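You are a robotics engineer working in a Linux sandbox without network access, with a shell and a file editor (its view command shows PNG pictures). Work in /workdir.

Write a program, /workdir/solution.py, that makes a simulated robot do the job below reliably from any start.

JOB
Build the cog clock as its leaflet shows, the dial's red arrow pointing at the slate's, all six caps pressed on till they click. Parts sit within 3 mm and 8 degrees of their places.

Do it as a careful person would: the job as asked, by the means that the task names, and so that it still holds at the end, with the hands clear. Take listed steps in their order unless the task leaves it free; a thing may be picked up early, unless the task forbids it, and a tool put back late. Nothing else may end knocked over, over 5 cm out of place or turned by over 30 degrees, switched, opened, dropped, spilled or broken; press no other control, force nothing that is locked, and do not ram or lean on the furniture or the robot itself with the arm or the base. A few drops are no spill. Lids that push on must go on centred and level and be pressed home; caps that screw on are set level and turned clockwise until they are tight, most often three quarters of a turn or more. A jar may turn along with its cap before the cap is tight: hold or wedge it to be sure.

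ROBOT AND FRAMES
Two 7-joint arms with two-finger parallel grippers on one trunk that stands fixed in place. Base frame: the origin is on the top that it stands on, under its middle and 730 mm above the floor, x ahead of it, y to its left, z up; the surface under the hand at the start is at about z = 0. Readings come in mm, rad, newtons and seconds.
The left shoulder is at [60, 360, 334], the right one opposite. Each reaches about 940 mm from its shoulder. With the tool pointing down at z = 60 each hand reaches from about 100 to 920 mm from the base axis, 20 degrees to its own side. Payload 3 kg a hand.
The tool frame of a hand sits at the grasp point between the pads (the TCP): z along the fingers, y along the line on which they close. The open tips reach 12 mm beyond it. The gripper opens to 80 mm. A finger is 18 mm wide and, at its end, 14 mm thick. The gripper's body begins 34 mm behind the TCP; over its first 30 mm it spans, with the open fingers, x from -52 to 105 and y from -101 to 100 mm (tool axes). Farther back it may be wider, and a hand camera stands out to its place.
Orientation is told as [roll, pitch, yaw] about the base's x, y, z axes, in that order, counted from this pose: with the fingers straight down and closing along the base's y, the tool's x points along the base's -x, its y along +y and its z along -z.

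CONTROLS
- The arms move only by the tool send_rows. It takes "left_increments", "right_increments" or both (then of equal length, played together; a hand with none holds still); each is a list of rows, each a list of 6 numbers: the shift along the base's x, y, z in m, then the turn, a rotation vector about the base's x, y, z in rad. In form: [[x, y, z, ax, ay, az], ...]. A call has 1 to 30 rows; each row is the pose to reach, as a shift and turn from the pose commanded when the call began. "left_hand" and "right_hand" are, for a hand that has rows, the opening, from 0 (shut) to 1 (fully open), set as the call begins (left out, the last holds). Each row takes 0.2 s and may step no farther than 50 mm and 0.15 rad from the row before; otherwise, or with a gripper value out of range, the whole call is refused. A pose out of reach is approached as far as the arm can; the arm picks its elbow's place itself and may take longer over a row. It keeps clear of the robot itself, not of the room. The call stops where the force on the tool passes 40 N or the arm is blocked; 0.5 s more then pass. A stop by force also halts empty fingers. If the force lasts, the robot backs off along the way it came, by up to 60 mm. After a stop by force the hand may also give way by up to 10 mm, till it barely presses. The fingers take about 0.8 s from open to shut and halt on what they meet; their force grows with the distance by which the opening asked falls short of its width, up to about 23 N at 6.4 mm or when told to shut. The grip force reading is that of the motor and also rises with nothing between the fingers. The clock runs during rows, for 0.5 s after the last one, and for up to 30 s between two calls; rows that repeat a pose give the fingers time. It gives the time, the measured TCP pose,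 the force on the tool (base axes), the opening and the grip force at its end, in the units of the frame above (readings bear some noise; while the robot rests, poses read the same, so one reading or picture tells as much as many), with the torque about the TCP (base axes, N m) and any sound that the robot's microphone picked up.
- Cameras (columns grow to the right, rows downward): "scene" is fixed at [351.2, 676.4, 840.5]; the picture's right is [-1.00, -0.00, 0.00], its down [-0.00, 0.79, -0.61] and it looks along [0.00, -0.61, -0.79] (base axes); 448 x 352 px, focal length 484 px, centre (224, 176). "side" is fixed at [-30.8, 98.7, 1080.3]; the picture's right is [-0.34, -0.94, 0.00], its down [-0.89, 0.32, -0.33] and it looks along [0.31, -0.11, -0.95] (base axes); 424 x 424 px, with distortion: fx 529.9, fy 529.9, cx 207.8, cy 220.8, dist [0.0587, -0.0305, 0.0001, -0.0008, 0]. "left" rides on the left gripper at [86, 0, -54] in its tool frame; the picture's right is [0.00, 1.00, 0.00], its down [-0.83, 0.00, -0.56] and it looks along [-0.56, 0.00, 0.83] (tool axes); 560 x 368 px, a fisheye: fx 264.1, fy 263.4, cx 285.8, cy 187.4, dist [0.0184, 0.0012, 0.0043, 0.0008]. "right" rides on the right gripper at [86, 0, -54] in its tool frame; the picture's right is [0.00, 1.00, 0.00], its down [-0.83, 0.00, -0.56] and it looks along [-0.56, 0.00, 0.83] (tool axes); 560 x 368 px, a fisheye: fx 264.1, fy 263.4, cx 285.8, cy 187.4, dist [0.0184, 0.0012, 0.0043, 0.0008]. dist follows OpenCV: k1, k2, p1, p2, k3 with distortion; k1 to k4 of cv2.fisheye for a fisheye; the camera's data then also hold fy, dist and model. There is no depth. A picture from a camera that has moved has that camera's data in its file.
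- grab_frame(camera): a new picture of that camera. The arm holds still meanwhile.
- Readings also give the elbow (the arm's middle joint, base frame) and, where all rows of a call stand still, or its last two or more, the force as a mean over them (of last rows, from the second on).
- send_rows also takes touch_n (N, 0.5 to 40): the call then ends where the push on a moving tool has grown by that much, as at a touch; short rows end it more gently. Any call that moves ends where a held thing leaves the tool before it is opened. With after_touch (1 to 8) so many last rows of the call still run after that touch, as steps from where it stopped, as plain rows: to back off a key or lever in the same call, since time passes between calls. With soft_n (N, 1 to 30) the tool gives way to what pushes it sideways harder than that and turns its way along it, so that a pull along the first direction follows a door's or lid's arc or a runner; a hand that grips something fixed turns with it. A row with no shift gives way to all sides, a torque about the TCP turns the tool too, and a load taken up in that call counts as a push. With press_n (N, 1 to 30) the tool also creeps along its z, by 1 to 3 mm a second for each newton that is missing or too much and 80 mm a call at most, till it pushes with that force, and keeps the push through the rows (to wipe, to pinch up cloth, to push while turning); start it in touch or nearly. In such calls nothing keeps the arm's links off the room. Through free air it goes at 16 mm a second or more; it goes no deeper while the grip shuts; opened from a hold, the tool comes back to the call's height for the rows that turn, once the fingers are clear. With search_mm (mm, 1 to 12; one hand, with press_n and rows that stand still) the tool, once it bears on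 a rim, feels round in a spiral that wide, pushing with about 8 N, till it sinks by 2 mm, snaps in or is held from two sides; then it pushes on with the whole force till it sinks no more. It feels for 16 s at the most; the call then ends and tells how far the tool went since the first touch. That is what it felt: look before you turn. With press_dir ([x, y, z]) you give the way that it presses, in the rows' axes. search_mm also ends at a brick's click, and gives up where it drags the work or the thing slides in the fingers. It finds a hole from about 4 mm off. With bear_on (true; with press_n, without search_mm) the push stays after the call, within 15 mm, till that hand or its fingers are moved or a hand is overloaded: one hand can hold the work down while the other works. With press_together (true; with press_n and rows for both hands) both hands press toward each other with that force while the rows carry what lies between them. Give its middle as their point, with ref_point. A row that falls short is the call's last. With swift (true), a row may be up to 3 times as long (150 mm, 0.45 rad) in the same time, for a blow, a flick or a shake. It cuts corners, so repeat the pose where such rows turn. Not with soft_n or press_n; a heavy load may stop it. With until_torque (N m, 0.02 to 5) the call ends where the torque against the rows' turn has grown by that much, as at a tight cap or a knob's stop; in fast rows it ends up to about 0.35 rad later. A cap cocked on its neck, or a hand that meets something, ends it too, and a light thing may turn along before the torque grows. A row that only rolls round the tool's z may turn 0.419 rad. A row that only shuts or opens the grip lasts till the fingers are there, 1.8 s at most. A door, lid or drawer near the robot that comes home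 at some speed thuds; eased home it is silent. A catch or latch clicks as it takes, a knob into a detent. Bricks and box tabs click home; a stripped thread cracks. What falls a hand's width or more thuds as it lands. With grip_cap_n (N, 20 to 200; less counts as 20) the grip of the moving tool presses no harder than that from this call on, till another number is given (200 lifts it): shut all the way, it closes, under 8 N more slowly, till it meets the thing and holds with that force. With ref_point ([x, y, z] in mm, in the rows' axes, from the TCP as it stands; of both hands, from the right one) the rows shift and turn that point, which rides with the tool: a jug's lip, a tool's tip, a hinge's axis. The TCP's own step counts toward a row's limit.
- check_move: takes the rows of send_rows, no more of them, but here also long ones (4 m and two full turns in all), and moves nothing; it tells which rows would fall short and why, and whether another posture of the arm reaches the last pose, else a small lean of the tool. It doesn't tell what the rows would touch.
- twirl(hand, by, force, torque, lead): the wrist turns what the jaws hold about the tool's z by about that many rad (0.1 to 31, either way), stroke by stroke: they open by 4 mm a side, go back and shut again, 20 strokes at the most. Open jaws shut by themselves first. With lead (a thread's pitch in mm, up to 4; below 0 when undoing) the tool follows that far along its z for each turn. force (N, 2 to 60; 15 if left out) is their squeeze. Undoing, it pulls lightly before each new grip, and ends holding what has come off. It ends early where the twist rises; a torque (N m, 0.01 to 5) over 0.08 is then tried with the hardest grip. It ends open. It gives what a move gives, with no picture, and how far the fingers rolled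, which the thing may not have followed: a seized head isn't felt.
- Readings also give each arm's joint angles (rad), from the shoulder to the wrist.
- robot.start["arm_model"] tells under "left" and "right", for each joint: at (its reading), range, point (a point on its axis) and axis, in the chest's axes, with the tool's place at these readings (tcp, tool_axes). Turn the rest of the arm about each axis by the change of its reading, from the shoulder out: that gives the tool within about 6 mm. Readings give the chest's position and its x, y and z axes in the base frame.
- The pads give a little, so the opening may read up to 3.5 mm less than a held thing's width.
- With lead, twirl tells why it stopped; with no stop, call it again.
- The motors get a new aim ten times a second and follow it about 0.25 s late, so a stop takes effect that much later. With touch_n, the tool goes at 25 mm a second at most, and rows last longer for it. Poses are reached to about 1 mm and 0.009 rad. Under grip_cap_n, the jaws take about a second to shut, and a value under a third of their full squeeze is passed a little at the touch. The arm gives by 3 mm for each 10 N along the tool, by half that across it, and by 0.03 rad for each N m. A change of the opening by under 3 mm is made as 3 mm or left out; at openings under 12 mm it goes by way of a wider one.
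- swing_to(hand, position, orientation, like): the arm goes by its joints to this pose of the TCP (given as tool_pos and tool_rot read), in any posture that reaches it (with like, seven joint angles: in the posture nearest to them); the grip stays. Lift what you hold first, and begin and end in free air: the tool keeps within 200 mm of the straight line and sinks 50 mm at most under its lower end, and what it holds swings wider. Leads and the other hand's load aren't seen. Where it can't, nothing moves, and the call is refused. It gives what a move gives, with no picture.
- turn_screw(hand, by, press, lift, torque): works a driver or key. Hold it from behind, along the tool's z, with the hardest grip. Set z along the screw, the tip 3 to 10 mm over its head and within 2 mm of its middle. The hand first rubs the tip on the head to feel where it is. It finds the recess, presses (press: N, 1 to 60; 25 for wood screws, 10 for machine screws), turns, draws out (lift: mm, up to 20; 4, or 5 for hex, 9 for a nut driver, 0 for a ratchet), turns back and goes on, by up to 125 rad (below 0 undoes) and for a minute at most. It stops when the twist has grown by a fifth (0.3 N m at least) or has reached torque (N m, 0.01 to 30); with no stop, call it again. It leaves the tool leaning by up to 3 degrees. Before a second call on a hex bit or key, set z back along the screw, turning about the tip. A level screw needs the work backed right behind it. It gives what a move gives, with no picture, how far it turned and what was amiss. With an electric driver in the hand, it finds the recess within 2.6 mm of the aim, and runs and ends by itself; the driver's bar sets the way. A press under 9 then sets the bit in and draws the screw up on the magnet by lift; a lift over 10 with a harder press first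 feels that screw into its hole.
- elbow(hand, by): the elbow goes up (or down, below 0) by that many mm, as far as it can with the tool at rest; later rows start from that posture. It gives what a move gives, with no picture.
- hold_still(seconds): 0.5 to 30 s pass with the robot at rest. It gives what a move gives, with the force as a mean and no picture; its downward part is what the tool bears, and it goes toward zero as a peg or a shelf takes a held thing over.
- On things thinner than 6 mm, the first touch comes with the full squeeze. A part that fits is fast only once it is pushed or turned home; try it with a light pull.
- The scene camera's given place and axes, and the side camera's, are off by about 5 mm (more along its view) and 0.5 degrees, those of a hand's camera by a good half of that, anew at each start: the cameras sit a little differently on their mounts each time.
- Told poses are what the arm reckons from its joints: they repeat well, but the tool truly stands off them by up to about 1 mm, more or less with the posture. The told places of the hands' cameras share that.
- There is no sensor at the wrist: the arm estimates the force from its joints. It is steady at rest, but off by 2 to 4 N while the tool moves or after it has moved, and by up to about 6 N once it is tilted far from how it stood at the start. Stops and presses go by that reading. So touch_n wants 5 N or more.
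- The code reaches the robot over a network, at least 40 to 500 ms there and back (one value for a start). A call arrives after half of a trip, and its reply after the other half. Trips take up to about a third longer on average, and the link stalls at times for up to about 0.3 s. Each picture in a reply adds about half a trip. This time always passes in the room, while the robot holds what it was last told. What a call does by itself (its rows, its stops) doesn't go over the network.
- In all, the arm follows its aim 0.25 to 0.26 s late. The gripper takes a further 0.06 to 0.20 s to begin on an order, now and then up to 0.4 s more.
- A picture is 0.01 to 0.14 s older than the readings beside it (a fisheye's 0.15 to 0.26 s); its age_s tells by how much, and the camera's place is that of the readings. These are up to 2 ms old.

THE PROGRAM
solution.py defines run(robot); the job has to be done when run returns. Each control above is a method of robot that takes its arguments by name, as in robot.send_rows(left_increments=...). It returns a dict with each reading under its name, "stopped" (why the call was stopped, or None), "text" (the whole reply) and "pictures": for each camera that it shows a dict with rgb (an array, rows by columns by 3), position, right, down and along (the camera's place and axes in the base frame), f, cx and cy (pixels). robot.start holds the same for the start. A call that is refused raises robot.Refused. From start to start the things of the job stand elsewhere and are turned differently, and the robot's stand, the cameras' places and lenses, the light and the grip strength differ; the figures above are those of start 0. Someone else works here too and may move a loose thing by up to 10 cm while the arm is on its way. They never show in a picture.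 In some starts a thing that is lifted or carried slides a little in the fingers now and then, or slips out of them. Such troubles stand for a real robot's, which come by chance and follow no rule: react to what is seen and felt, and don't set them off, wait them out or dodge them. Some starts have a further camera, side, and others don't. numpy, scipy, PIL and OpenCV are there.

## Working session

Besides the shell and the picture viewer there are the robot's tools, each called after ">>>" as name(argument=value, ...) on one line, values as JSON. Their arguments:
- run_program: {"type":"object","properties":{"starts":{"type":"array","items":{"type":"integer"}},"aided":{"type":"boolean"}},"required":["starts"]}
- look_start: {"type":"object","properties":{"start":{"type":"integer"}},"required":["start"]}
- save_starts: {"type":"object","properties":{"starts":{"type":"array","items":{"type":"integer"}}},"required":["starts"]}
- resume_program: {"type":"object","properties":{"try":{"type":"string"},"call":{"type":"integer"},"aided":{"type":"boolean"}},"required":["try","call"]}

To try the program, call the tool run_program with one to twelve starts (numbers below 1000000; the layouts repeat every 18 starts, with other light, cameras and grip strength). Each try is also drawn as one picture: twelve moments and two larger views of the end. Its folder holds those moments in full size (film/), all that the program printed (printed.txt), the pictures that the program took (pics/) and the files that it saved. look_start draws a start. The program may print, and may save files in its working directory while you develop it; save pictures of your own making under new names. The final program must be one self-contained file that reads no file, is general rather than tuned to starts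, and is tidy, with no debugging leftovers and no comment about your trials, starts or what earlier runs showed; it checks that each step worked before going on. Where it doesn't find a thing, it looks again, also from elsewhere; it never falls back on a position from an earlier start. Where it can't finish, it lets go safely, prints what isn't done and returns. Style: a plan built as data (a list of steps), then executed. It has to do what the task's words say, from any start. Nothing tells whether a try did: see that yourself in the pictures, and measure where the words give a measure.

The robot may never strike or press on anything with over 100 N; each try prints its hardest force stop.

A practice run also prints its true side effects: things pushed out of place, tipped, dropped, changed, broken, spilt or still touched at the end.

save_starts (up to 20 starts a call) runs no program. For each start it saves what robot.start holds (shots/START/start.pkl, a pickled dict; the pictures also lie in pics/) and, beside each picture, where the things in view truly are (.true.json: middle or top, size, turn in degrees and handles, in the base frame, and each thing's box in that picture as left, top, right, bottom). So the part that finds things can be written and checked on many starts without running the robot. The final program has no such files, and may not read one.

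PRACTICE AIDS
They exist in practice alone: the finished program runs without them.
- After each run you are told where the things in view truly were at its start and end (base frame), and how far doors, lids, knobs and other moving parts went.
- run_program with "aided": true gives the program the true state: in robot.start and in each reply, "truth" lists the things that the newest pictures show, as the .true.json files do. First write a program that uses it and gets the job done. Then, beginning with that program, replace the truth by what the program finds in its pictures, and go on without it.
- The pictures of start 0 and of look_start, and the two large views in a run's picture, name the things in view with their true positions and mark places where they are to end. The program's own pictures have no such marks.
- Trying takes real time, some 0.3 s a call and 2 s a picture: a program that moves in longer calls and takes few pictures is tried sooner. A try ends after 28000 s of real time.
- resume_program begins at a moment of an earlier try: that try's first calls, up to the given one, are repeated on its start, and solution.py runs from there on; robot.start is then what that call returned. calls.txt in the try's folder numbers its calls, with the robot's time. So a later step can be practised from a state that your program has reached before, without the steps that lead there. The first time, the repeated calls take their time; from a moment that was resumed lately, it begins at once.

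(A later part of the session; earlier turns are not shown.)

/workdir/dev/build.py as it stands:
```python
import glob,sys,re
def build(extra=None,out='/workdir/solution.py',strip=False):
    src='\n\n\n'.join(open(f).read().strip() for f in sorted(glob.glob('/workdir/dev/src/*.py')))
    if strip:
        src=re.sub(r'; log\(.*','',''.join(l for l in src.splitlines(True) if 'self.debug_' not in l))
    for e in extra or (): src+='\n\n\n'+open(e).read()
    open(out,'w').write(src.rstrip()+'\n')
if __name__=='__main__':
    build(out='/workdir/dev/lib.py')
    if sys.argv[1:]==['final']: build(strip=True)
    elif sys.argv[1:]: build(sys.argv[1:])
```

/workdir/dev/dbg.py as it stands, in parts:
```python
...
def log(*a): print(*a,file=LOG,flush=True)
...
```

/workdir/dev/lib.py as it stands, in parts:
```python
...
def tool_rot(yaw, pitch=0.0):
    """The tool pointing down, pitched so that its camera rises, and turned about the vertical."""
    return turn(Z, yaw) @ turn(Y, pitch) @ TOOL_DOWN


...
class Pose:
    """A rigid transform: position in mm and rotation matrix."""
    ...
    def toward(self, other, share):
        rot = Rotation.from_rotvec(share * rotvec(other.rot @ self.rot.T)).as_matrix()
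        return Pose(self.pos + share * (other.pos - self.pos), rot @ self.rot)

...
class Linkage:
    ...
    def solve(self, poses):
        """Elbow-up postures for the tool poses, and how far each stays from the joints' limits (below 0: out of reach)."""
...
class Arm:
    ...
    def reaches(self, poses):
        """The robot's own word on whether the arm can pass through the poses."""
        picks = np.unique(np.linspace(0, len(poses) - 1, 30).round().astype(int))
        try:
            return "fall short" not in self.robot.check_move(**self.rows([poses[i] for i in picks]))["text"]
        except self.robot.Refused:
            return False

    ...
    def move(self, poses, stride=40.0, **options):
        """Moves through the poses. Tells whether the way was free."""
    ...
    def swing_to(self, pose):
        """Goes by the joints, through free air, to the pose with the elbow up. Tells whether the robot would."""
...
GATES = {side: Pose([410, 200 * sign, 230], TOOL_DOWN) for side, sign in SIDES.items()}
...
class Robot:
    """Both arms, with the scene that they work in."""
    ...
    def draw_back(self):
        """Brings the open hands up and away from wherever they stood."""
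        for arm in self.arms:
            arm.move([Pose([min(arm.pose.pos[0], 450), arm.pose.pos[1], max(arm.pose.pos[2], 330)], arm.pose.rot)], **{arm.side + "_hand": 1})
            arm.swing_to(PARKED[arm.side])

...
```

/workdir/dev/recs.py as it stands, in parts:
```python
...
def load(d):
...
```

>>> run_program(starts=[4,9], aided=true)

```text
start 4: the program ran to its end; ended at 2676 s after 3795 calls; force stops 0; side effects: none; picture: runs/023_start4/film.png
truly, at the start (base frame, mm): slate plaque middle [424.0, -15.0, 52.0], turned -100.0 degrees; big brass wheel middle [493.0, 294.0, 18.0], turned 175.0 degrees; copper wheel middle [386.0, 161.0, 18.0], turned -175.0 degrees; short spacer middle [190.0, 311.0, 17.0], turned 49.0 degrees; big steel wheel middle [508.0, -352.0, 18.0], turned -54.0 degrees; teal wheel middle [443.0, -216.0, 18.0], turned -47.0 degrees; short spacer middle [279.0, 168.0, 17.0], turned -156.0 degrees; small brass wheel middle [387.0, 231.0, 18.0], turned -173.0 degrees; middle spacer middle [274.0, 406.0, 10.0], turned -87.0 degrees; tall spacer middle [162.0, 208.0, 15.0], turned 131.0 degrees; clock dial middle [323.0, -334.0, 18.0], turned -69.0 degrees; hour hand middle [220.0, -25.0, 17.0], turned -13.0 degrees; minute hand middle [139.0, -246.0, 5.0], turned 73.0 degrees; pearl cap middle [96.0, 170.0, 6.0], turned 20.0 degrees; pearl cap middle [207.0, -147.0, 18.0], turned 13.0 degrees; pearl cap middle [61.0, 244.0, 6.0], turned 16.0 degrees
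truly, at the end (base frame, mm): slate plaque middle [424.0, -14.0, 52.0], turned -100.0 degrees; big brass wheel middle [464.0, 44.0, 30.0], turned -160.0 degrees; copper wheel middle [413.0, 65.0, 40.0], turned -172.0 degrees; short spacer middle [427.0, -94.0, 29.0], turned 68.0 degrees; big steel wheel middle [380.0, -69.0, 30.0], turned -28.0 degrees; teal wheel middle [427.0, -93.0, 40.0], turned -10.0 degrees; short spacer middle [412.0, 65.0, 29.0], turned -121.0 degrees; small brass wheel middle [466.0, -72.0, 50.0], turned -100.0 degrees; middle spacer middle [466.0, -72.0, 34.0], turned 16.0 degrees; tall spacer middle [424.0, -14.0, 39.0], turned 124.0 degrees; clock dial middle [323.0, -334.0, 18.0], turned -69.0 degrees; hour hand middle [220.0, -24.0, 17.0], turned -13.0 degrees; minute hand middle [139.0, -246.0, 5.0], turned 73.0 degrees; pearl cap middle [96.0, 170.0, 6.0], turned 20.0 degrees; pearl cap middle [207.0, -147.0, 18.0], turned 13.0 degrees; pearl cap middle [61.0, 244.0, 6.0], turned 16.0 degrees
tall spacer: the tall spacer can't be brought to its pin as it is held
tall spacer: there is no place to put the tall spacer down
tall spacer: there is no place to put the tall spacer down
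tall spacer: there is no place to put the tall spacer down
tall spacer: there is no place to put the tall spacer down
tall spacer: there is no place to put the tall spacer down
middle spacer: the middle spacer can't be brought to its pin as it is held
middle spacer: there is no place to put the middle spacer down
middle spacer: there is no place to put the middle spacer down
middle spacer: there is no place to put the middle spacer down
middle spacer: the middle spacer slipped out of the fingers
cap: the right arm was stopped on its way
cap: the right arm was stopped on its way
cap: the right arm was stopped on its way
cap: the right arm was stopped on its way
cap: the right arm was stopped on its way
cap: the right arm was stopped on its way
cap: the right arm was stopped on its way
cap: the right arm was stopped on its way
cap: the cap can't be brought to its pin as it is held
cap: there is no place to put the cap down
cap: there is no place to put the cap down
cap: there is no place to put the cap down
cap: there is no place to put the cap down
cap: there is no place to put the cap down
Stopping: the cap could not be put on the lower right pin.
While leaving: there is no place to put the cap down.
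While leaving: the right arm finds no way back.
Not done: the cap on the lower right pin.
Not done: the cap on the upper left pin.
Not done: the cap on the left pin.
Not done: the cap on the right pin.
Not done: the cap on the upper right pin.
Not done: the dial on the centre pin.
Not done: the hour hand on the centre pin.
Not done: the minute hand on the centre pin.
Not done: the cap on the centre pin.

start 9: the program ran to its end; ended at 1515 s after 860 calls; force stops 1, the hardest at 40 N; side effects: none; picture: runs/023_start9/film.png
truly, at the start (base frame, mm): slate plaque middle [315.0, 0.0, 52.0], turned -90.0 degrees; big brass wheel middle [330.0, 300.0, 18.0], turned -123.0 degrees; copper wheel middle [402.0, 171.0, 18.0], turned -103.0 degrees; short spacer middle [153.0, 156.0, 17.0], turned -19.0 degrees; big steel wheel middle [457.0, -331.0, 18.0], turned -93.0 degrees; teal wheel middle [427.0, -235.0, 18.0], turned -17.0 degrees; short spacer middle [158.0, 200.0, 17.0], turned -77.0 degrees; small brass wheel middle [315.0, 190.0, 18.0], turned -90.0 degrees; middle spacer middle [131.0, 248.0, 10.0], turned -68.0 degrees; tall spacer middle [103.0, 168.0, 15.0], turned 104.0 degrees; clock dial middle [259.0, -278.0, 18.0], turned 155.0 degrees; hour hand middle [112.0, 46.0, 5.0], turned -128.0 degrees; minute hand middle [173.0, -52.0, 17.0], turned -167.0 degrees; pearl cap middle [63.0, 159.0, 6.0], turned -140.0 degrees; pearl cap middle [187.0, -144.0, 18.0], turned 114.0 degrees; pearl cap middle [-29.0, 111.0, 6.0], turned -106.0 degrees
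truly, at the end (base frame, mm): slate plaque middle [315.0, 2.0, 52.0], turned -90.0 degrees; big brass wheel middle [345.0, 67.0, 42.0], turned -149.0 degrees; copper wheel middle [402.0, 171.0, 18.0], turned -103.0 degrees; short spacer middle [153.0, 156.0, 17.0], turned -19.0 degrees; big steel wheel middle [345.0, 66.0, 30.0], turned 18.0 degrees; teal wheel middle [427.0, -235.0, 18.0], turned -17.0 degrees; short spacer middle [158.0, 200.0, 17.0], turned -77.0 degrees; small brass wheel middle [315.0, 190.0, 18.0], turned -90.0 degrees; middle spacer middle [131.0, 248.0, 10.0], turned -68.0 degrees; tall spacer middle [103.0, 168.0, 15.0], turned 104.0 degrees; clock dial middle [259.0, -278.0, 18.0], turned 155.0 degrees; hour hand middle [112.0, 46.0, 5.0], turned -128.0 degrees; minute hand middle [173.0, -52.0, 17.0], turned -167.0 degrees; pearl cap middle [63.0, 159.0, 6.0], turned -140.0 degrees; pearl cap middle [187.0, -144.0, 18.0], turned 114.0 degrees; pearl cap middle [-29.0, 111.0, 6.0], turned -106.0 degrees
big steel wheel: the big steel wheel does not go onto its pin
big steel wheel: the big steel wheel does not go onto its pin
big brass wheel: the big brass wheel does not go onto its pin
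big brass wheel: the big brass wheel does not go onto its pin
big brass wheel: the big brass wheel slipped out of the fingers
big brass wheel: the big brass wheel does not sit right
big brass wheel: the big brass wheel does not sit right
big brass wheel: the big brass wheel does not sit right
big brass wheel: the big brass wheel does not sit right
big brass wheel: the big brass wheel does not sit right
big brass wheel: the big brass wheel does not sit right
Stopping: the big brass wheel could not be put on the upper left pin.
Not done: the big brass wheel on the upper left pin.
Not done: the tall spacer on the centre pin.
Not done: the middle spacer on the upper right pin.
Not done: the short spacer on the left pin.
Not done: the short spacer on the right pin.
Not done: the teal wheel on the right pin.
Not done: the copper wheel on the left pin.
Not done: the small brass wheel on the upper right pin.
Not done: the cap on the lower right pin.
Not done: the cap on the upper left pin.
Not done: the cap on the left pin.
Not done: the cap on the right pin.
Not done: the cap on the upper right pin.
Not done: the dial on the centre pin.
Not done: the hour hand on the centre pin.
Not done: the minute hand on the centre pin.
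Not done: the cap on the centre pin.
```

```bash
cd /workdir; wc -l runs/023_start*/log.txt; head -c 7000 runs/023_start9/log.txt | cut -c1-230
```

```text
  3004 runs/023_start4/log.txt
   302 runs/023_start9/log.txt
  3306 total
STEP 4 big steel wheel lower right t 7 cpu 1
 stock 33 17 slate [314.7, 0.5, 24.0] 90.0
 examine 46 p10 [457.3, -330.4, 17.0] 10 -> ('big steel wheel', [457.0, -330.1, 18.0], 'e[0.0, 0.9, 0.0] tilt 0/0 ey -0.1') 2s
 take 54 big steel wheel 72 ('right', 15.1, 'hub', [0.1, 0.0, 10.6], 'tilt', 0, 'yaw', -69, 'j', [0.2, -0.0, 2.7]) p11 sh0.46 d[0.2, -0.1] 1s
  load 59 p12 firm sh0.54 net115 d[-1.4, -0.1, 0.0] r[0.0, 0.0] e[0.7, 1.2, -0.1] tilt 0/0 ey -0.1 | -41
  slate sh0.68 d[0.2, 0.1, 0.8] yaw 90.2 tilt 0.1
  entry 64 False nudge,brink 0 [0.6, 0.0] at [-1.7, 0.3] depth 2.1 right
  load 66 p13 firm sh0.31 net-44 d[-1.3, -0.2, -0.0] r[0.2, 0.8] e[0.8, 1.2, -0.6] tilt 8/8 ey -0.0 | SLID sh0.58 net86 d[0.2, 0.0, -0.3] r[7.8, 0.9]
  slate sh0.67 d[0.2, 0.1, 0.6] yaw 90.2 tilt 0.1
  load 68 p14 firm sh0.49 net75 d[0.1, -0.0, -0.1] r[0.0, -0.2] e[0.6, 0.2, -0.3] tilt 0/0 ey -0.5 | -32
  slate sh0.65 d[0.3, -0.2, 0.8] yaw 90.2 tilt 0.2
  # 72 send_rows {'touch_n': 10} [348.7, 62.5, 58.7] F [-0.8, 0.6, 0.7] w 15.1 touch 
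  entry 73 False nudge,brink -1 [-1.1, 0.5] at [-1.3, 0.1] depth 1.3 right
  load 75 p15 firm sh0.48 net75 d[0.0, 0.0, -0.0] r[0.1, 0.2] e[0.4, 0.6, -0.5] tilt 0/0 ey -0.2 | -32
  slate sh0.64 d[-0.1, -0.0, 0.5] yaw 90.2 tilt 0.2
  # 78 send_rows {'touch_n': 10} [347.2, 60.6, 58.8] F [-0.9, 0.7, 0.2] w 15.1 touch 
  entry 79 False nudge,brink 1 [0.9, 0.2] at [0.7, -0.3] depth 1.2 right
  load 81 p16 firm sh0.51 net86 d[0.1, 0.0, -0.0] r[0.0, -0.5] e[0.7, 0.6, -0.0] tilt 0/0 ey -0.1 | -31
  slate sh0.64 d[-0.0, 0.1, 0.7] yaw 90.2 tilt 0.2
  # 85 send_rows {'touch_n': 10} [347.9, 62.1, 58.7] F [-1.6, 0.1, 0.1] w 15.1 touch 
  entry 86 False nudge,brink 0 [-0.6, 0.0] at [-0.7, 0.2] depth 1.3 right
  load 88 p17 firm sh0.49 net82 d[0.0, -0.0, -0.1] r[-0.1, 0.0] e[0.8, 1.2, -0.7] tilt 0/0 ey 0.0 | -29
  slate sh0.64 d[0.2, -0.1, 0.5] yaw 90.2 tilt 0.2
  # 92 send_rows {'touch_n': 10} [348.5, 63.8, 58.8] F [0.4, 1.1, 0.3] w 15.1 touch 
  entry 93 False nudge,brink -2 [-1.8, 0.8] at [-2.3, 1.4] depth 1.1 right
  load 95 p18 firm sh0.45 net69 d[0.1, 0.0, -0.1] r[-0.1, -0.1] e[0.2, 0.6, -0.3] tilt 0/1 ey 0.1 | -24
  slate sh0.64 d[-0.0, 0.2, 0.5] yaw 90.3 tilt 0.2
  # 99 send_rows {'touch_n': 10} [345.8, 60.8, 59.0] F [-0.8, 1.2, 0.8] w 15.1 touch 
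  entry 100 False nudge,brink 2 [1.8, 0.2] at [2.0, 0.7] depth 0.8 right
  load 102 p19 firm sh0.50 net94 d[0.1, 0.0, -0.1] r[-0.0, 0.0] e[0.6, 0.6, -0.3] tilt 0/1 ey 0.1 | -35
  slate sh0.65 d[-0.2, -0.2, 0.4] yaw 90.2 tilt 0.2
  # 106 send_rows {'touch_n': 10} [349.8, 63.9, 58.7] F [0.0, -0.1, 0.2] w 15.1 touch 
  entry 107 False nudge,brink -3 [-2.4, 0.4] at [-3.3, 0.4] depth 1.0 right
  load 109 p20 firm sh0.48 net86 d[0.1, 0.0, -0.1] r[-0.1, 0.4] e[0.1, 1.1, -0.1] tilt 0/0 ey -0.4 | -28
  slate sh0.63 d[0.4, 0.3, 0.7] yaw 90.2 tilt 0.2
  # 113 send_rows {'touch_n': 10} [345.9, 60.6, 58.9] F [-0.9, 1.1, 0.1] w 15.1 touch 
  # 114 send_rows {'touch_n': 10} [346.0, 60.7, 58.9] F [-1.2, 0.6, 0.5] w 15.1 touch 
  entry 114 False nudge,brink 3 [2.8, 0.6] at [2.8, 0.6] depth 0.7 right
  TROUBLE the big steel wheel does not go onto its pin
 aside 121 [377.6, -468.4, 6.1] tilt 0
 examine 136 p22 [377.6, -468.4, 6.1] 12 -> ('big steel wheel', [373.1, -469.1, 6.0], 'e[0.1, 0.9, -0.0] tilt 0/0 ey 0.1') 2s
 take 145 big steel wheel 72 ('right', 15.1, 'hub', [0.5, 0.0, 10.6], 'tilt', 0, 'yaw', -120, 'j', [0.2, 0.0, 2.9]) p23 sh0.46 d[-0.2, 0.0] 1s
  load 151 p24 firm sh0.51 net95 d[-1.0, -0.0, -0.2] r[-0.1, 0.1] e[-0.1, 0.1, -0.0] tilt 0/0 ey 0.2 | -37
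  slate sh0.59 d[-0.1, 0.3, 0.4] yaw 90.0 tilt 0.1
  entry 156 False nudge,brink 0 [-0.5, -0.2] at [1.3, -0.6] depth 1.9 right
  load 158 p25 firm sh0.37 net-6 d[0.2, -0.1, -0.1] r[-0.1, 1.1] e[-0.5, 0.2, -0.2] tilt 9/9 ey -0.7 | SLID sh0.56 net76 d[-0.9, -0.0, 0.0] r[-9.7, 1.4]
  slate sh0.58 d[-0.3, 0.2, -0.0] yaw 90.1 tilt 0.2
  load 160 p26 firm sh0.60 net136 d[0.0, -0.0, -0.1] r[0.1, -0.0] e[-0.2, 0.2, -0.5] tilt 0/0 ey 0.5 | -41
  slate sh0.66 d[0.1, -0.3, 0.3] yaw 90.1 tilt 0.1
  # 164 send_rows {'touch_n': 10} [347.6, 63.0, 59.1] F [-0.8, 0.5, 2.5] w 15.1 touch 
  entry 165 False nudge,brink -1 [-0.8, -0.6] at [-0.9, -0.5] depth 1.3 right
  load 167 p27 firm sh0.59 net130 d[0.0, 0.0, -0.1] r[0.1, -0.2] e[-0.9, 0.6, -0.7] tilt 0/1 ey 0.5 | -37
  slate sh0.68 d[0.0, 0.0, 0.3] yaw 90.1 tilt 0.2
  # 171 send_rows {'touch_n': 10} [349.9, 63.2, 58.9] F [-0.8, -0.3, 2.2] w 15.1 touch 
  entry 172 False nudge,brink 1 [1.5, 0.3] at [1.2, 0.1] depth 1.5 right
  load 174 p28 firm sh0.61 net146 d[0.1, 0.0, -0.0] r[0.1, 0.1] e[0.2, 0.4, 0.1] tilt 0/1 ey 0.4 | -41
  slate sh0.67 d[0.1, -0.0, 0.1] yaw 90.0 tilt 0.1
  # 178 send_rows {'touch_n': 10} [348.8, 62.7, 59.1] F [-2.0, 0.6, 2.5] w 15.1 touch 
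  entry 179 False nudge,brink 0 [-0.2, 0.2] at [-0.1, 0.1] depth 1.2 right
  load 181 p29 firm sh0.61 net150 d[0.1, -0.0, -0.1] r[-0.0, -0.0] e[-0.5, 0.7, -0.4] tilt 1/1 ey 0.1 | -42
  slate sh0.68 d[-0.2, 0.1, 0.2] yaw 90.1 tilt 0.1
  # 183 send_rows {'touch_n': 10} [346.8, 62.7, 59.0] F [-1.6, 0.6, 2.2] w 15.1 touch 
  entry 184 False nudge,brink -2 [-1.8, 0.1] at [-1.6, -0.3] depth 1.3 right
  load 186 p30 firm sh0.62 net153 d[-0.0, -0.0, -0.0] r[0.0, 0.1] e[-0.5, 0.4, -0.0] tilt 0/0 ey 0.0 | -42
  slate sh0.68 d[0.2, 0.1, 0.4] yaw 90.1 tilt 0.1
  # 190 send_rows {'touch_n': 10} [350.3, 62.8, 58.9] F [-0.7, 0.3, 1.5] w 15.1 touch 
  entry 191 False nudge,brink 2 [1.8, 0.9] at [1.5, 0.7] depth 1.3 right
  load 193 p31 firm sh0.61 net146 d[0.0, 0.0, -0.0] r[-0.0, -0.2] e[0.2, -0.1, -0.1] tilt 1/1 ey 0.7 | -41
  slate sh0.68 d[0.0, -0.2, 0.6] yaw 90.0 tilt 0.1
  # 197 send_rows {'touch_n': 10} [345.3, 61.7, 59.0] F [-1.5, -1.2, 0.9] w 15.1 touch 
  entry 198 False nudge,brink -3 [-3.0, -0.3] at [-3.0, -0.2] depth 1.3 right
  load 200 p32 firm sh0.59 net135 d[-0.0, -0.0, -0.0] r[0.0, 0.3] e[0.1, 0.8, -0.4] tilt 0/1 ey -0.1 | -41
  slate sh0.69 d[0.0, 0.3, 0.4] yaw 90.1 tilt 0.1
  load 202 p33 firm sh0.58 net129 d[0.1, -0.0, -0.1] r[0.0, -0.2] e[-0.6, -0.0, -0.3] tilt 0/0 ey 0.1 | -41
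  slate sh0.67 d[-0.0, -0.3, 0.4] yaw 90.1 tilt 0.1
  # 204 send_rows {'touch_n': 10} [351.5, 64.0, 58.9] F [-1.5, -0.4, 0.5] w 15.1 touch 
  entry 205 False nudge,brink 3 [2.7, -0.1] at [3.2, -0.3] depth 1.2 right
  TROUBLE the big steel wheel does not go onto its pin
  # 213 send_rows {'right_hand': 0.4375} [377.6, -467.9, 16.3] F [1.2, 1.0, 0.0] w 31.7 the force on the tool passed its limit at 40 N (the readings are from after the stop) 
 aside 214 [377.6, -468.7, 6.2] tilt 0
 examine 225 p35 [377.6, -468.7, 6.2] 12 -> ('big steel wheel', [380.6, -469.9, 6.0], 'e[-0.4, 1.1, 0.0] tilt 0/0 ey 0.3') 2s
 take 233 big steel wheel 72 ('right', 15.1, 'hub', [-0.1, 0.0, 10.3], 'tilt', 0, 'yaw', -83, 'j', [0.2, 0.0, 2.9]) p36 sh0.43 d[0.2, -0.0] 1s
  load 240 p37 firm sh0.52 net90 d[-1.0, -0.1, -0.1] r[0.1, 0.1] e[0.1, 0.4, 0.0] tilt 0/0 ey 0.1 | -38
  slate sh0.57 d[-0.0, 0.5, 0.3] yaw 90.1 tilt 0.1
  entry 243 False nudge,
```

```bash
cd /workdir; grep -n "STEP\|TROUBLE\|take\|NEAR" runs/023_start4/log.txt | cut -c1-200 | head -40
```

```text
1:STEP 4 big steel wheel lower right t 7 cpu 1
4: take 54 big steel wheel 72 ('right', 14.7, 'hub', [-0.2, 0.0, 10.7], 'tilt', 0, 'yaw', -26, 'j', [0.3, -0.0, 2.6]) p11 sh0.44 d[0.1, -0.1] 1s
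11:STEP 66 big brass wheel upper left t 92 cpu 9
13: take 93 big brass wheel 72 ('left', 14.9, 'hub', [0.5, 0.0, 10.5], 'tilt', 0, 'yaw', -169, 'j', [0.3, -0.0, 2.6]) p16 sh0.59 d[0.5, -0.2] 1s
20:STEP 107 tall spacer centre t 149 cpu 13
22: take 132 tall spacer 96 ('left', 14.9, 'hub', [0.2, -0.0, 16.5], 'tilt', 25, 'yaw', -15, 'j', [-0.3, 1.6, 3.0]) p21 sh0.68 d[0.2, 0.6] 2s
161:  TROUBLE the tall spacer can't be brought to its pin as it is held
342:  TROUBLE there is no place to put the tall spacer down
523:  TROUBLE there is no place to put the tall spacer down
704:  TROUBLE there is no place to put the tall spacer down
885:  TROUBLE there is no place to put the tall spacer down
1066:  TROUBLE there is no place to put the tall spacer down
1069: take 1200 tall spacer 96 ('left', 14.7, 'hub', [-0.2, 0.0, 19.9], 'tilt', 12, 'yaw', -45, 'j', [0.1, 0.6, 2.9]) p24 sh0.61 d[0.7, 0.4] 2s
1081:STEP 1219 middle spacer upper right t 802 cpu 360
1086:  NEAR POST left [-13.1, 19.2, 109.9, 183.5, 275.7, 306.1, 363.0, 355.8] 294.5 [-1.4, -1.4, 1.8, 3.0, 1.8, 1.6, -0.2]
1087:  NEAR POST left [-13.2, 19.2, 109.8, 183.4, 275.7, 306.1, 363.0, 355.8] 294.3 [-1.4, -1.4, 1.8, 3.0, 1.8, 1.6, -0.2]
1088:  NEAR POST left [-13.2, 19.2, 109.8, 183.4, 275.7, 306.1, 363.0, 355.8] 294.3 [-1.4, -1.4, 1.8, 3.0, 1.8, 1.6, -0.2]
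1089:  NEAR POST left [-17.3, 28.4, 96.4, 178.5, 269.3, 299.7, 356.6, 349.9] 289.2 [-1.4, -1.4, 2.0, 3.0, 1.9, 1.5, -0.2]
1090:  NEAR POST left [-17.3, 28.4, 96.4, 178.5, 269.3, 299.7, 356.6, 349.9] 289.2 [-1.4, -1.4, 2.0, 3.0, 1.9, 1.5, -0.2]
1091:  NEAR POST left [-24.9, 10.6, 100.3, 179.8, 269.9, 301.7, 356.7, 350.1] 289.2 [-1.4, -1.4, 1.9, 3.0, 1.8, 1.5, -0.2]
1092: take 1247 middle spacer 96 ('left', 15.1, 'hub', [0.7, -0.0, 6.7], 'tilt', 12, 'yaw', 59, 'j', [-1.4, 1.9, 3.0]) p30 sh0.74 d[0.0, 0.4] 3s
1150:  TROUBLE the middle spacer can't be brought to its pin as it is held
1151:  NEAR POST left [-29.2, -2.5, 95.0, 181.0, 270.4, 303.0, 356.8, 350.2] 289.2 [-1.4, -1.4, 1.8, 3.0, 1.7, 1.6, -0.2]
1332:  TROUBLE there is no place to put the middle spacer down
1333:  NEAR POST left [-14.3, 4.7, 104.4, 187.9, 270.1, 302.7, 356.6, 349.8] 289.4 [-1.4, -1.2, 1.7, 3.0, 1.6, 1.4, -0.2]
1514:  TROUBLE there is no place to put the middle spacer down
1515:  NEAR POST left [-20.2, -5.3, 99.5, 184.8, 273.4, 306.1, 359.8, 352.7] 291.4 [-1.4, -1.3, 1.7, 3.0, 1.6, 1.5, -0.2]
1696:  TROUBLE there is no place to put the middle spacer down
1697:  NEAR POST left [-23.1, -17.7, 95.1, 183.6, 274.2, 307.5, 360.4, 353.3] 292.1 [-1.3, -1.6, 1.6, 3.0, 1.6, 1.8, -0.2]
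1698:  NEAR POST left [-4.6, -28.2, 69.1, 198.3, 277.8, 314.0, 359.2, 352.2] 290.7 [-1.3, -1.5, 0.9, 2.9, 0.9, 1.8, -0.1]
1701: take 1875 middle spacer 96 ('left', 15.1, 'hub', [0.2, -0.0, 4.7], 'tilt', 0, 'yaw', -77, 'j', [0.2, -0.0, 2.9]) p33 sh0.70 d[-0.2, 0.1] 0s
1703:  TROUBLE the middle spacer slipped out of the fingers
1707: take 1971 middle spacer 96 ('left', 16.0, 'hub', [0.0, 0.0, 4.1], 'tilt', 0, 'yaw', -111, 'j', [0.3, 0.0, 2.6]) p47 sh0.65 d[0.4, 0.1] 0s
1714:STEP 1985 short spacer left t 1334 cpu 580
1717: take 2022 short spacer 96 ('left', 14.5, 'hub', [-0.1, -0.0, 10.8], 'tilt', 12, 'yaw', -90, 'j', [0.1, 0.0, 2.9]) p54 sh0.46 d[0.7, 0.3] 1s
1724:STEP 2034 short spacer right t 1405 cpu 588
1726: take 2049 short spacer 96 None  0s
1727: take 2061 short spacer 2484 ('left', 14.7, 'hub', [-5.9, 0.0, 10.6], 'tilt', 53, 'yaw', -30, 'j', [0.2, -0.2, 2.9]) p59 sh0.74 d[-0.4, 0.4] 13s
1730: take 2086 short spacer 96 ('left', 14.7, 'hub', [0.2, -0.0, 10.7], 'tilt', 12, 'yaw', -74, 'j', [0.1, 0.2, 2.9]) p62 sh0.47 d[1.1, 0.1] 1s
1737:STEP 2100 teal wheel right t 1510 cpu 608
```

```bash
cd /workdir; L=runs/023_start4/log.txt; sed -n '21,28p;158,164p' $L | cut -c1-200; echo; sed -n '1081,1085p;1093,1096p' $L | cut -c1-200; echo; sed -n '1737,$p' $L | grep -v "check\|slate\|load\|entry\|touch" | cut -c1-220 | awk '!s[substr($0,10,60)]++' | head -40; python - <<'EOF'
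import pickle
s=pickle.load(open('/workdir/shots/4/start.pkl','rb')); print(s['arm_model']['left']['range'])
EOF
head -c 600 runs/023_start4/calls.txt
```

```text
 examine 122 p20 [158.1, 213.4, 5.0] 10 -> ('tall spacer', [161.5, 207.9, 15.0], 'e[-0.4, -0.1, 0.0] tilt 0/0 ey 0.0') 1s
 take 132 tall spacer 96 ('left', 14.9, 'hub', [0.2, -0.0, 16.5], 'tilt', 25, 'yaw', -15, 'j', [-0.3, 1.6, 3.0]) p21 sh0.68 d[0.2, 0.6] 2s
  # 133 check left hand would fall short: row 1 (row 1: the arm would meet the robot's body; short by 60.0 mm and 0.0 rad; another posture of th
  # 134 check left hand would fall short: row 1 (row 1: the arm would meet the robot's body; short by 60.0 mm and 0.0 rad; another posture of th
  # 135 check left hand would fall short: row 1 (row 1: the arm would meet the robot's body; short by 60.0 mm and 0.0 rad; another posture of th
  # 136 check left hand would fall short: row 1 (row 1: the arm would meet the robot's body; short by 60.0 mm and 0.0 rad; another posture of th
  # 137 check left hand would fall short: row 1 (row 1: the arm would meet the robot's body; short by 60.0 mm and 0.0 rad; another posture of th
  # 138 check left hand would fall short: row 1 (row 1: the arm would meet the robot's body; short by 60.0 mm and 0.0 rad; another posture of th
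  # 268 check left hand would fall short: row 1 (row 1: the arm would meet the robot's body; short by 60.0 mm and 0.0 rad; another posture of th
  # 269 check left hand would fall short: row 1 (row 1: the arm would meet the robot's body; short by 60.0 mm and 0.0 rad; another posture of th
  # 270 check left hand would fall short: row 1 (row 1: the arm would meet the robot's body; short by 60.0 mm and 0.0 rad; another posture of th
  TROUBLE the tall spacer can't be brought to its pin as it is held
  # 272 check left hand would fall short: row 1 (row 1: the arm would meet the robot's body; short by 58.0 mm and 0.0 rad; another posture of th
  # 273 check left hand would fall short: row 1 (row 1: the arm would meet the robot's body; short by 58.0 mm and 0.0 rad; another posture of th
  # 274 check left hand would fall short: row 1 (row 1: the arm would meet the robot's body; short by 58.0 mm and 0.0 rad; another posture of th

STEP 1219 middle spacer upper right t 802 cpu 360
 examine 1234 p29 [266.7, 410.8, 5.0] 10 -> ('middle spacer', [274.2, 406.5, 10.0], 'e[0.2, 0.5, 0.0] tilt 0/0 ey 0.0') 1s
  # 1235 check left hand would fall short: row 18, 19, 20, 21 (row 18: the arm would meet the robot's body; short by 151.0 mm and 0.0 rad; anothe
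  # 1236 check left hand would fall short: row 21, 22, 23, 24 (row 21: the arm would meet the robot's body; short by 151.0 mm and 0.0 rad; anothe
  # 1237 check left hand would fall short: row 28, 29, 30 (row 28: the arm would meet the robot's body; short by 161.0 mm and 0.0 rad; another po
  # 1248 check left hand would fall short: row 1, 6, 7, 8, 9, 10, 11, 12, 13, 14, 15, 16, 17, 18, 19, 20, 21, 22, 23, 24, 25, 26, 27, 28, 29, 30 
  # 1249 check left hand would fall short: row 1 (row 1: joint 4 at its end (1 is at the shoulder); short by 186.0 mm and 0.0 rad; another postur
  # 1250 check left hand would fall short: row 1, 9, 10, 11, 12, 13, 14, 15, 16, 17, 18, 19, 20, 21, 22 (row 1: joint 4 at its end (1 is at the s
  # 1251 check left hand would fall short: row 1, 6, 7, 8, 9, 10, 11, 12, 13, 14, 15, 16, 17, 18, 19, 20, 21, 22, 23, 24, 25, 26, 27, 28, 29, 30 

STEP 2100 teal wheel right t 1510 cpu 608
 examine 2229 p84 [232.2, 299.7, 17.0] 10 -> ('cap', [234.0, 298.6, 18.0], 'tilt 0') 2s
 examine 2244 p86 [94.5, 170.4, 5.0] 10 -> ('cap', [95.7, 170.8, 6.0], 'e[-0.3, 0.8, 0.0] tilt 0/0 ey 0.0') 2s
  MOVED 2252 copper wheel [386.0, 161.0, 18.0] [464.0, 205.0, 18.0] hand passed at 23.9
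 examine 2259 p88 [380.9, 160.1, 17.0] 10 -> None 2s
 examine 2269 p90 [382.5, 230.1, 17.0] 10 -> ('small brass wheel', [386.6, 232.0, 18.0], 'e[-0.4, 1.0, 0.0] tilt 0/0 ey 0.7') 2s
 examine 2284 p92 [58.1, 245.4, 5.0] 10 -> ('cap', [59.8, 245.2, 6.0], 'e[-1.1, 1.2, 0.0] tilt 0/0 ey 0.0') 2s
 examine 2299 p94 [219.7, -31.9, 17.0] 10 -> ('hour hand', [217.0, -33.9, 16.5], 'e[-0.6, 0.7, -0.5] tilt 0/0 ey 0.5') 5s
 examine 2315 p96 [205.3, -148.5, 17.0] 10 -> ('cap', [206.9, -146.5, 18.0], 'e[-0.0, 0.5, 0.0] tilt 0/0 ey 0.0') 2s
 examine 2330 p98 [171.9, -198.4, 5.0] 10 -> ('cap', [171.3, -197.2, 6.0], 'tilt 180') 3s
 examine 2349 p100 [258.3, -252.8, 17.0] 10 -> ('cap', [255.8, -251.2, 18.0], 'tilt 0') 2s
 examine 2363 p102 [152.2, -250.6, 5.0] 10 -> ('minute hand', [154.3, -251.3, 4.5], 'e[-0.7, -0.6, -0.5] tilt 0/0 ey 0.7') 4s
 examine 2377 p104 [440.8, -215.6, 17.0] 10 -> ('teal wheel', [441.7, -214.3, 18.0], 'e[-1.3, 1.7, 0.0] tilt 0/0 ey 1.0') 2s
 take 2385 teal wheel 72 ('right', 14.9, 'hub', [0.0, -0.0, 11.1], 'tilt', 0, 'yaw', 89, 'j', [0.3, 0.0, 2.7]) p105 sh0.69 d[-0.5, 0.3] 1s
  seated 2396 0.1 
  confirm 2397 p107 sh0.64 d[0.1, 0.3, 0.0] dyaw 0.3 e[-1.1, 1.7, 0.6] tilt 0/0 ey 0.8
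STEP 2397 copper wheel left t 1866 cpu 649
 examine 2473 p118 [460.6, 204.5, 17.0] 10 -> ('copper wheel', [464.7, 206.6, 18.0], 'e[-1.3, 0.6, 0.0] tilt 0/0 ey 0.2') 2s
 take 2485 copper wheel 72 ('left', 14.9, 'hub', [-0.2, -0.0, 10.8], 'tilt', 0, 'yaw', -48, 'j', [0.3, 0.0, 2.6]) p119 sh0.47 d[0.0, -0.1] 1s
  seated 2503 -0.1 
  confirm 2504 p122 sh0.27 d[0.2, 0.0, 0.0] dyaw -1.2 e[-1.2, 1.0, -0.1] tilt 0/0 ey -0.5
  confirm 2512 p123 sh0.43 d[-0.1, 0.3, -0.5] dyaw -0.7 e[-0.5, 0.4, 0.1] tilt 0/0 ey -0.0
STEP 2512 small brass wheel upper right t 1996 cpu 658
 examine 2526 p125 [382.5, 230.1, 17.0] 10 -> ('small brass wheel', [386.6, 231.9, 18.0], 'e[-0.4, 0.9, 0.0] tilt 0/0 ey 0.8') 2s
 take 2534 small brass wheel 72 ('left', 14.9, 'hub', [0.4, -0.0, 10.6], 'tilt', 0, 'yaw', -82, 'j', [0.2, 0.0, 2.9]) p126 sh0.59 d[0.5, -0.3] 1s
  seated 2548 0.1 
  confirm 2549 p128 sh0.55 d[0.1, 0.1, -0.4] dyaw -0.6 e[-0.9, 0.4, 0.1] tilt 0/0 ey 0.1
STEP 2549 cap lower right t 2048 cpu 661
 examine 2569 p130 [257.8, -252.5, 17.0] 10 -> ('cap', [255.6, -251.1, 18.0], 'tilt 0') 1s
  # 2573 send_rows {} [273.5, -209.1, 259.4] F [-0.8, -1.9, 1.0] w 80.0 the arm was blocked (forearm on something outside) 
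  TROUBLE the right arm was stopped on its way
  # 2579 send_rows {} [287.1, -173.7, 259.7] F [-0.6, -0.5, 1.3] w 80.0 the arm was blocked (forearm on something outside) 
  # 2585 send_rows {} [302.7, -167.0, 258.7] F [-0.2, -1.6, 1.1] w 80.0 the arm was blocked (forearm on something outside) 
  # 2591 send_rows {} [310.9, -179.5, 258.7] F [0.1, -1.0, 0.1] w 80.0 the arm was blocked 
  # 2592 send_rows {} [309.6, -178.7, 262.8] F [-0.5, -1.0, 1.1] w 80.0 the arm was blocked (forearm on something outside) 
  # 2597 send_rows {} [314.1, -177.1, 259.1] F [-0.4, -0.8, 0.7] w 80.0 the arm was blocked (forearm on something outside) 
  # 2598 send_rows {} [313.4, -176.5, 263.1] F [-0.5, -1.3, 1.4] w 80.0 the arm was blocked (forearm on something outside) 
  # 2603 send_rows {} [310.2, -194.4, 258.3] F [-0.3, -1.4, 0.6] w 80.0 the arm was blocked (forearm on something outside) 
  # 2609 send_rows {} [299.9, -217.6, 257.9] F [-0.5, -2.0, 1.4] w 80.0 the arm was blocked (forearm on something outside) 
  # 2615 send_rows {} [281.8, -236.6, 257.7] F [-0.4, -1.5, 0.3] w 80.0 the arm was blocked (forearm on something outside) 
[[-2.86234, 2.86234], [-1.72788, 1.72788], [-2.86234, 2.86234], [0.10472, 3.03687], [-2.86234, 2.86234], [-0.57596, 3.12414], [-3.64774, 2.07694]]
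1 2.0 s send_rows
2 4.0 s swing_to
3 5.1 s send_rows
4 6.7 s swing_to
5 8.5 s swing_to
6 8.7 s check_move
7 11.0 s send_rows
8 11.2 s grab_frame
9 11.5 s check_move
10 14.2 s send_rows
11 14.3 s grab_frame
12 14.7 s check_move
13 17.6 s send_rows
14 17.8 s grab_frame
15 18.1 s check_move
16 20.6 s send_rows
17 20.9 s grab_frame
18 21.3 s check_move
19 25.4 s send_rows
20 27.3 s swing_to
21 29.1 s swing_to
22 29.3 s check_move
23 31.8 s send_rows
24 32.0 s grab_frame
25 32.4 s check_move
26 34.9 s send_rows
27 35.1 s grab_frame
28 35.4 s check_move
29 37.9 s send_rows
30 38.0 s grab_frame
31 38
```

```bash
cd /workdir; L=runs/023_start4/log.txt; grep -n "STEP 2549" $L; awk 'NR>=1' $L | sed -n '/STEP 2549/,$p' | grep -v "check" | cut -c1-200 | sed -n '1,4p;12,32p'; sed -n '2560,2580p' runs/023_start4/calls.txt | tr '\n' ';'; ls runs/023_start4/film runs/023_start4; tail -c 400 runs/023_start4/printed.txt
```

```text
1785:STEP 2549 cap lower right t 2048 cpu 661
STEP 2549 cap lower right t 2048 cpu 661
 examine 2569 p130 [257.8, -252.5, 17.0] 10 -> ('cap', [255.6, -251.1, 18.0], 'tilt 0') 1s
  # 2573 send_rows {} [273.5, -209.1, 259.4] F [-0.8, -1.9, 1.0] w 80.0 the arm was blocked (forearm on something outside) 
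  TROUBLE the right arm was stopped on its way
  # 2597 send_rows {} [314.1, -177.1, 259.1] F [-0.4, -0.8, 0.7] w 80.0 the arm was blocked (forearm on something outside) 
  TROUBLE the right arm was stopped on its way
  # 2598 send_rows {} [313.4, -176.5, 263.1] F [-0.5, -1.3, 1.4] w 80.0 the arm was blocked (forearm on something outside) 
  # 2603 send_rows {} [310.2, -194.4, 258.3] F [-0.3, -1.4, 0.6] w 80.0 the arm was blocked (forearm on something outside) 
  TROUBLE the right arm was stopped on its way
  # 2609 send_rows {} [299.9, -217.6, 257.9] F [-0.5, -2.0, 1.4] w 80.0 the arm was blocked (forearm on something outside) 
  TROUBLE the right arm was stopped on its way
  # 2615 send_rows {} [281.8, -236.6, 257.7] F [-0.4, -1.5, 0.3] w 80.0 the arm was blocked (forearm on something outside) 
  TROUBLE the right arm was stopped on its way
  NEAR POST right [27.3, 29.3, 2.8, 93.8, 128.8, 145.0, 177.5, 179.8] 176.7 [-0.8, -1.1, 1.7, 3.0, 1.6, 1.3, -3.4]
  NEAR POST right [27.3, 29.7, 2.8, 93.3, 128.6, 144.5, 177.1, 179.6] 176.7 [-0.8, -1.1, 1.7, 3.0, 1.6, 1.3, -3.4]
  NEAR POST right [28.8, 31.8, 3.6, 91.3, 128.4, 142.8, 176.2, 179.2] 175.4 [-0.8, -1.1, 1.7, 3.0, 1.6, 1.3, -3.4]
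  NEAR POST right [13.1, 22.8, -5.5, 94.4, 124.8, 141.5, 175.4, 178.6] 170.4 [-0.8, -1.1, 1.9, 3.0, 1.7, 1.2, -3.4]
  NEAR POST right [13.1, 22.1, -5.3, 95.0, 125.4, 141.9, 176.4, 179.1] 170.3 [-0.8, -1.1, 1.9, 3.0, 1.7, 1.2, -3.4]
 take 2628 cap 96 ('right', 14.7, 'hub', [-0.9, -0.0, 10.1], 'tilt', 12, 'yaw', 163, 'j', [-1.1, 1.8, 3.0]) p131 sh0.55 d[-1.1, 2.6] 2s
  TROUBLE the cap can't be brought to its pin as it is held
  TROUBLE there is no place to put the cap down
  TROUBLE there is no place to put the cap down
  TROUBLE there is no place to put the cap down
  TROUBLE there is no place to put the cap down
  TROUBLE there is no place to put the cap down
2560 2062.1 s send_rows;2561 2064.0 s send_rows;2562 2064.2 s grab_frame;2563 2064.9 s check_move;2564 2066.6 s send_rows;2565 2068.6 s swing_to;2566 2068.8 s check_move;2567 2070.4 s send_rows;2568 2071.5 s send_rows;2569 2071.7 s grab_frame;2570 2074.1 s check_move;2571 2074.5 s check_move;2572 2077.4 s send_rows;2573 2083.4 s send_rows;2574 2084.7 s send_rows;2575 2086.3 s check_move;2576 2086.7 s check_move;2577 2087.4 s check_move;2578 2088.7 s check_move;2579 2091.6 s send_rows;2580 2092.8 s send_rows;runs/023_start4:
calls.txt
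film
film.png
log.txt
pics
printed.txt
rec.pkl
solution.py

runs/023_start4/film:
00_0s.png
01_78s.png
02_133s.png
03_254s.png
04_475s.png
05_718s.png
06_886s.png
07_1206s.png
08_1649s.png
09_2138s.png
10_2369s.png
11_2676s.png
eaving: the right arm finds no way back.
Not done: the cap on the lower right pin.
Not done: the cap on the upper left pin.
Not done: the cap on the left pin.
Not done: the cap on the right pin.
Not done: the cap on the upper right pin.
Not done: the dial on the centre pin.
Not done: the hour hand on the centre pin.
Not done: the minute hand on the centre pin.
Not done: the cap on the centre pin.
```

View /workdir/runs/023_start4/film.png

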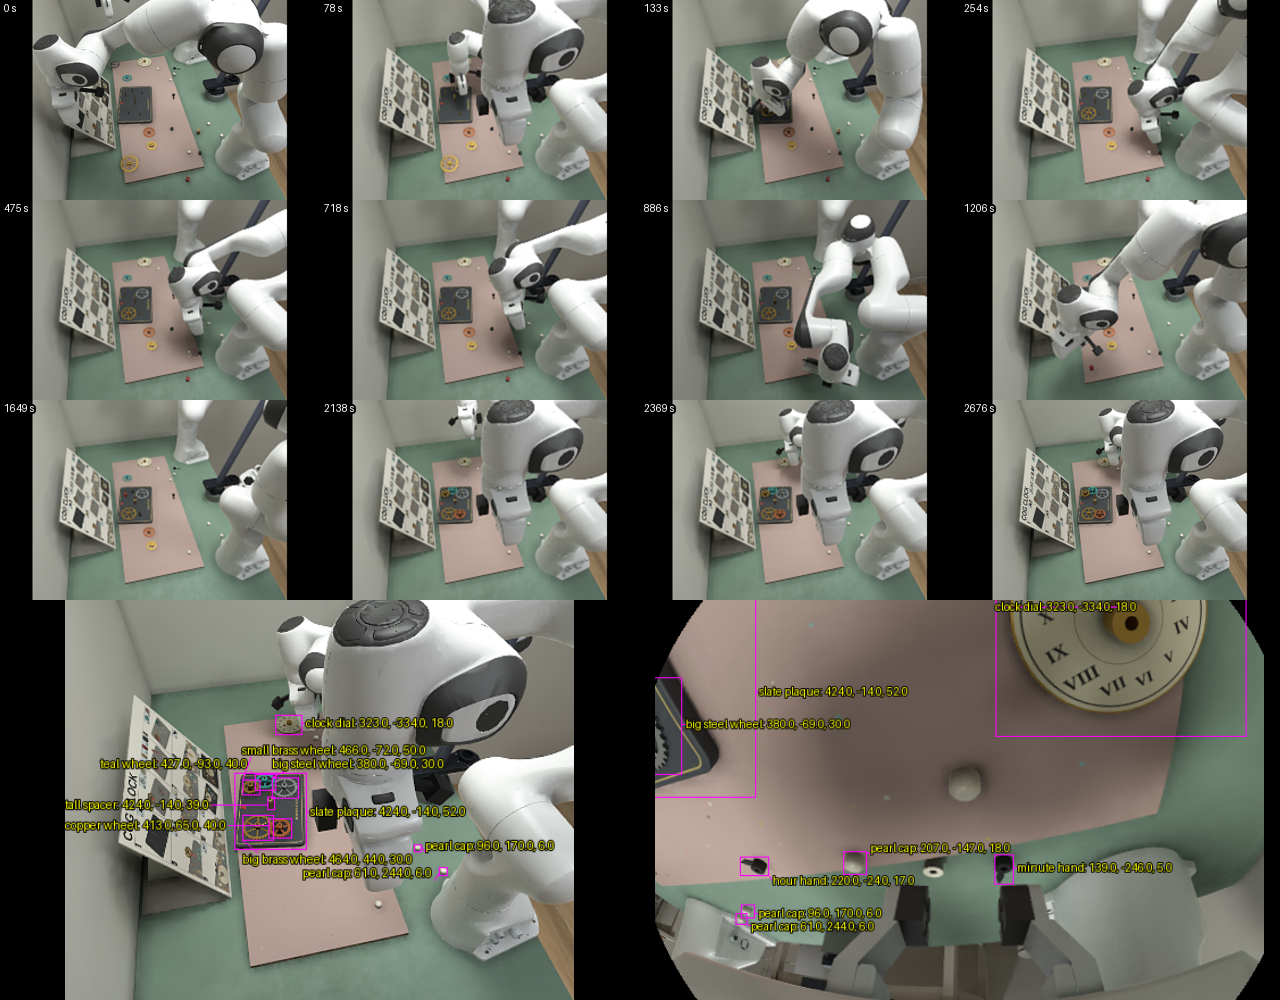

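```bash
cd /workdir; grep -h " take" runs/021_start*/log.txt | sed 's/.*take [0-9]* //' | cut -c1-130 | awk '{print}' | head -30; cat > dev/x_elbow.py <<'EOF'
def run(robot):
    b=Robot(robot); b.draw_back(); arm=b.arms[0]
    for yaw,pitch,end in [(0,0,(230,290,160)),(-90,0,(220,250,160)),(60,12,(270,330,160)),(-50,45,(120,190,120)),(170,12,(230,230,200))]:
        arm.swing_to(GATES['left']); start=Pose([400,200,end[2]],tool_rot(yaw,pitch)); arm.swing_to(start); goal=Pose(end,start.rot); row=[]
        for s in list(np.linspace(0,1,15))+[0.8,0.5,0.2]:
            p=start.toward(goal,s); q,sl=arm.linkage.solve([p])
            if q[0,3]<2.7 and 0<s and len(row)<10 and q[0,3]<2.6: continue
            if not arm.reaches([p]): row.append('X'); continue
            arm.move([p]); row.append(f"{q[0,3]:.2f}/{arm.posture[3]:.2f}:{arm.posture[2]-q[0,2]:.2f}")
            if abs(arm.posture[2])>0.9: break
        log(yaw,pitch,' '.join(row)); arm.move([start]); log('   back',np.round(arm.posture,2))
EOF
python dev/build.py dev/dbg.py dev/x_elbow.py
```

```text
hour hand 1150 ('right', 13.5, 'hub', [-6.4, 0.0, 11.5], 'tilt', 50, 'yaw', -23, 'j', [0.2, -0.1, 2.9]) p12 sh0.72 d[-0.1, -0.1] 3
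short spacer 1365 ('left', 14.5, 'hub', [-6.1, -0.0, 10.0], 'tilt', 53, 'yaw', -42, 'j', [0.2, 0.1, 2.8]) p15 sh0.76 d[0.0, 0.1] 3
cap 560 ('right', 14.9, 'hub', [-6.1, -0.0, 10.4], 'tilt', 40, 'yaw', 15, 'j', [0.1, -0.2, 3.0]) p18 sh0.82 d[-0.3, -0.3] 2s
cap 1180 ('left', 14.9, 'hub', [-2.7, 0.0, 12.3], 'tilt', 30, 'yaw', 3, 'j', [0.2, 0.4, 2.8]) p21 sh0.68 d[-0.2, 0.6] 3s
tall spacer 1395 ('left', 13.9, 'hub', [-5.7, -0.0, 15.8], 'tilt', 53, 'yaw', -60, 'j', [0.2, 0.4, 2.9]) p24 sh0.66 d[-0.1, -0.1] 
cap 1320 ('right', 14.9, 'hub', [-2.8, -0.0, 12.1], 'tilt', 30, 'yaw', 136, 'j', [0.1, 0.2, 3.0]) p27 sh0.78 d[-0.9, -0.3] 3s
short spacer 1380 ('left', 14.7, 'hub', [-6.1, 0.0, 10.1], 'tilt', 53, 'yaw', -13, 'j', [0.2, 0.0, 2.9]) p12 sh0.72 d[-0.4, 0.1] 3
minute hand 860 ('right', 13.7, 'hub', [-6.4, 0.0, 10.6], 'tilt', 40, 'yaw', 44, 'j', [0.1, 0.1, 3.0]) p15 sh0.68 d[-0.9, 0.3] 2s
cap 1285 ('left', 14.9, 'hub', [-2.7, -0.0, 10.8], 'tilt', 30, 'yaw', -13, 'j', [-0.3, 1.8, 3.0]) p18 sh0.85 d[-0.6, 0.8] 5s
cap 1320 None  3s
short spacer 730 ('left', 14.5, 'hub', [-6.1, -0.0, 10.4], 'tilt', 53, 'yaw', 43, 'j', [0.3, -0.2, 2.8]) p12 sh0.74 d[-0.2, 0.4] 2
short spacer 1355 ('left', 14.7, 'hub', [-6.4, -0.0, 10.2], 'tilt', 53, 'yaw', -61, 'j', [0.2, 0.0, 2.9]) p15 sh0.58 d[0.1, 0.1] 3
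tall spacer 1395 ('left', 15.1, 'hub', [-0.1, -0.0, 11.9], 'tilt', 40, 'yaw', -64, 'j', [0.1, 0.2, 3.0]) p18 sh0.76 d[-0.2, 0.3] 7
cap 1205 ('right', 14.9, 'hub', [-3.3, 0.0, 11.2], 'tilt', 40, 'yaw', -17, 'j', [0.2, 0.1, 2.9]) p21 sh0.81 d[-0.1, 0.6] 3s
cap 1330 ('left', 14.9, 'hub', [-6.4, 0.0, 10.3], 'tilt', 50, 'yaw', -28, 'j', [0.2, 0.3, 2.9]) p26 sh0.69 d[0.2, -0.7] 3s
cap 1440 ('left', 14.9, 'hub', [-2.7, -0.0, 11.4], 'tilt', 46, 'yaw', -125, 'j', [0.2, 0.0, 2.9]) p29 sh0.73 d[-0.3, 0.1] 3s
cap 1375 None  6s
hour hand 75 None  1s
tall spacer 1385 ('left', 15.1, 'hub', [-0.0, 0.0, 8.6], 'tilt', 46, 'yaw', -16, 'j', [0.2, 0.1, 2.9]) p19 sh0.80 d[-0.3, 0.1] 8s
cap 1280 ('left', 14.8, 'hub', [0.5, 0.0, 9.4], 'tilt', 15, 'yaw', -133, 'j', [-1.4, 2.0, 3.0]) p22 sh0.72 d[0.3, -0.3] 7s
```

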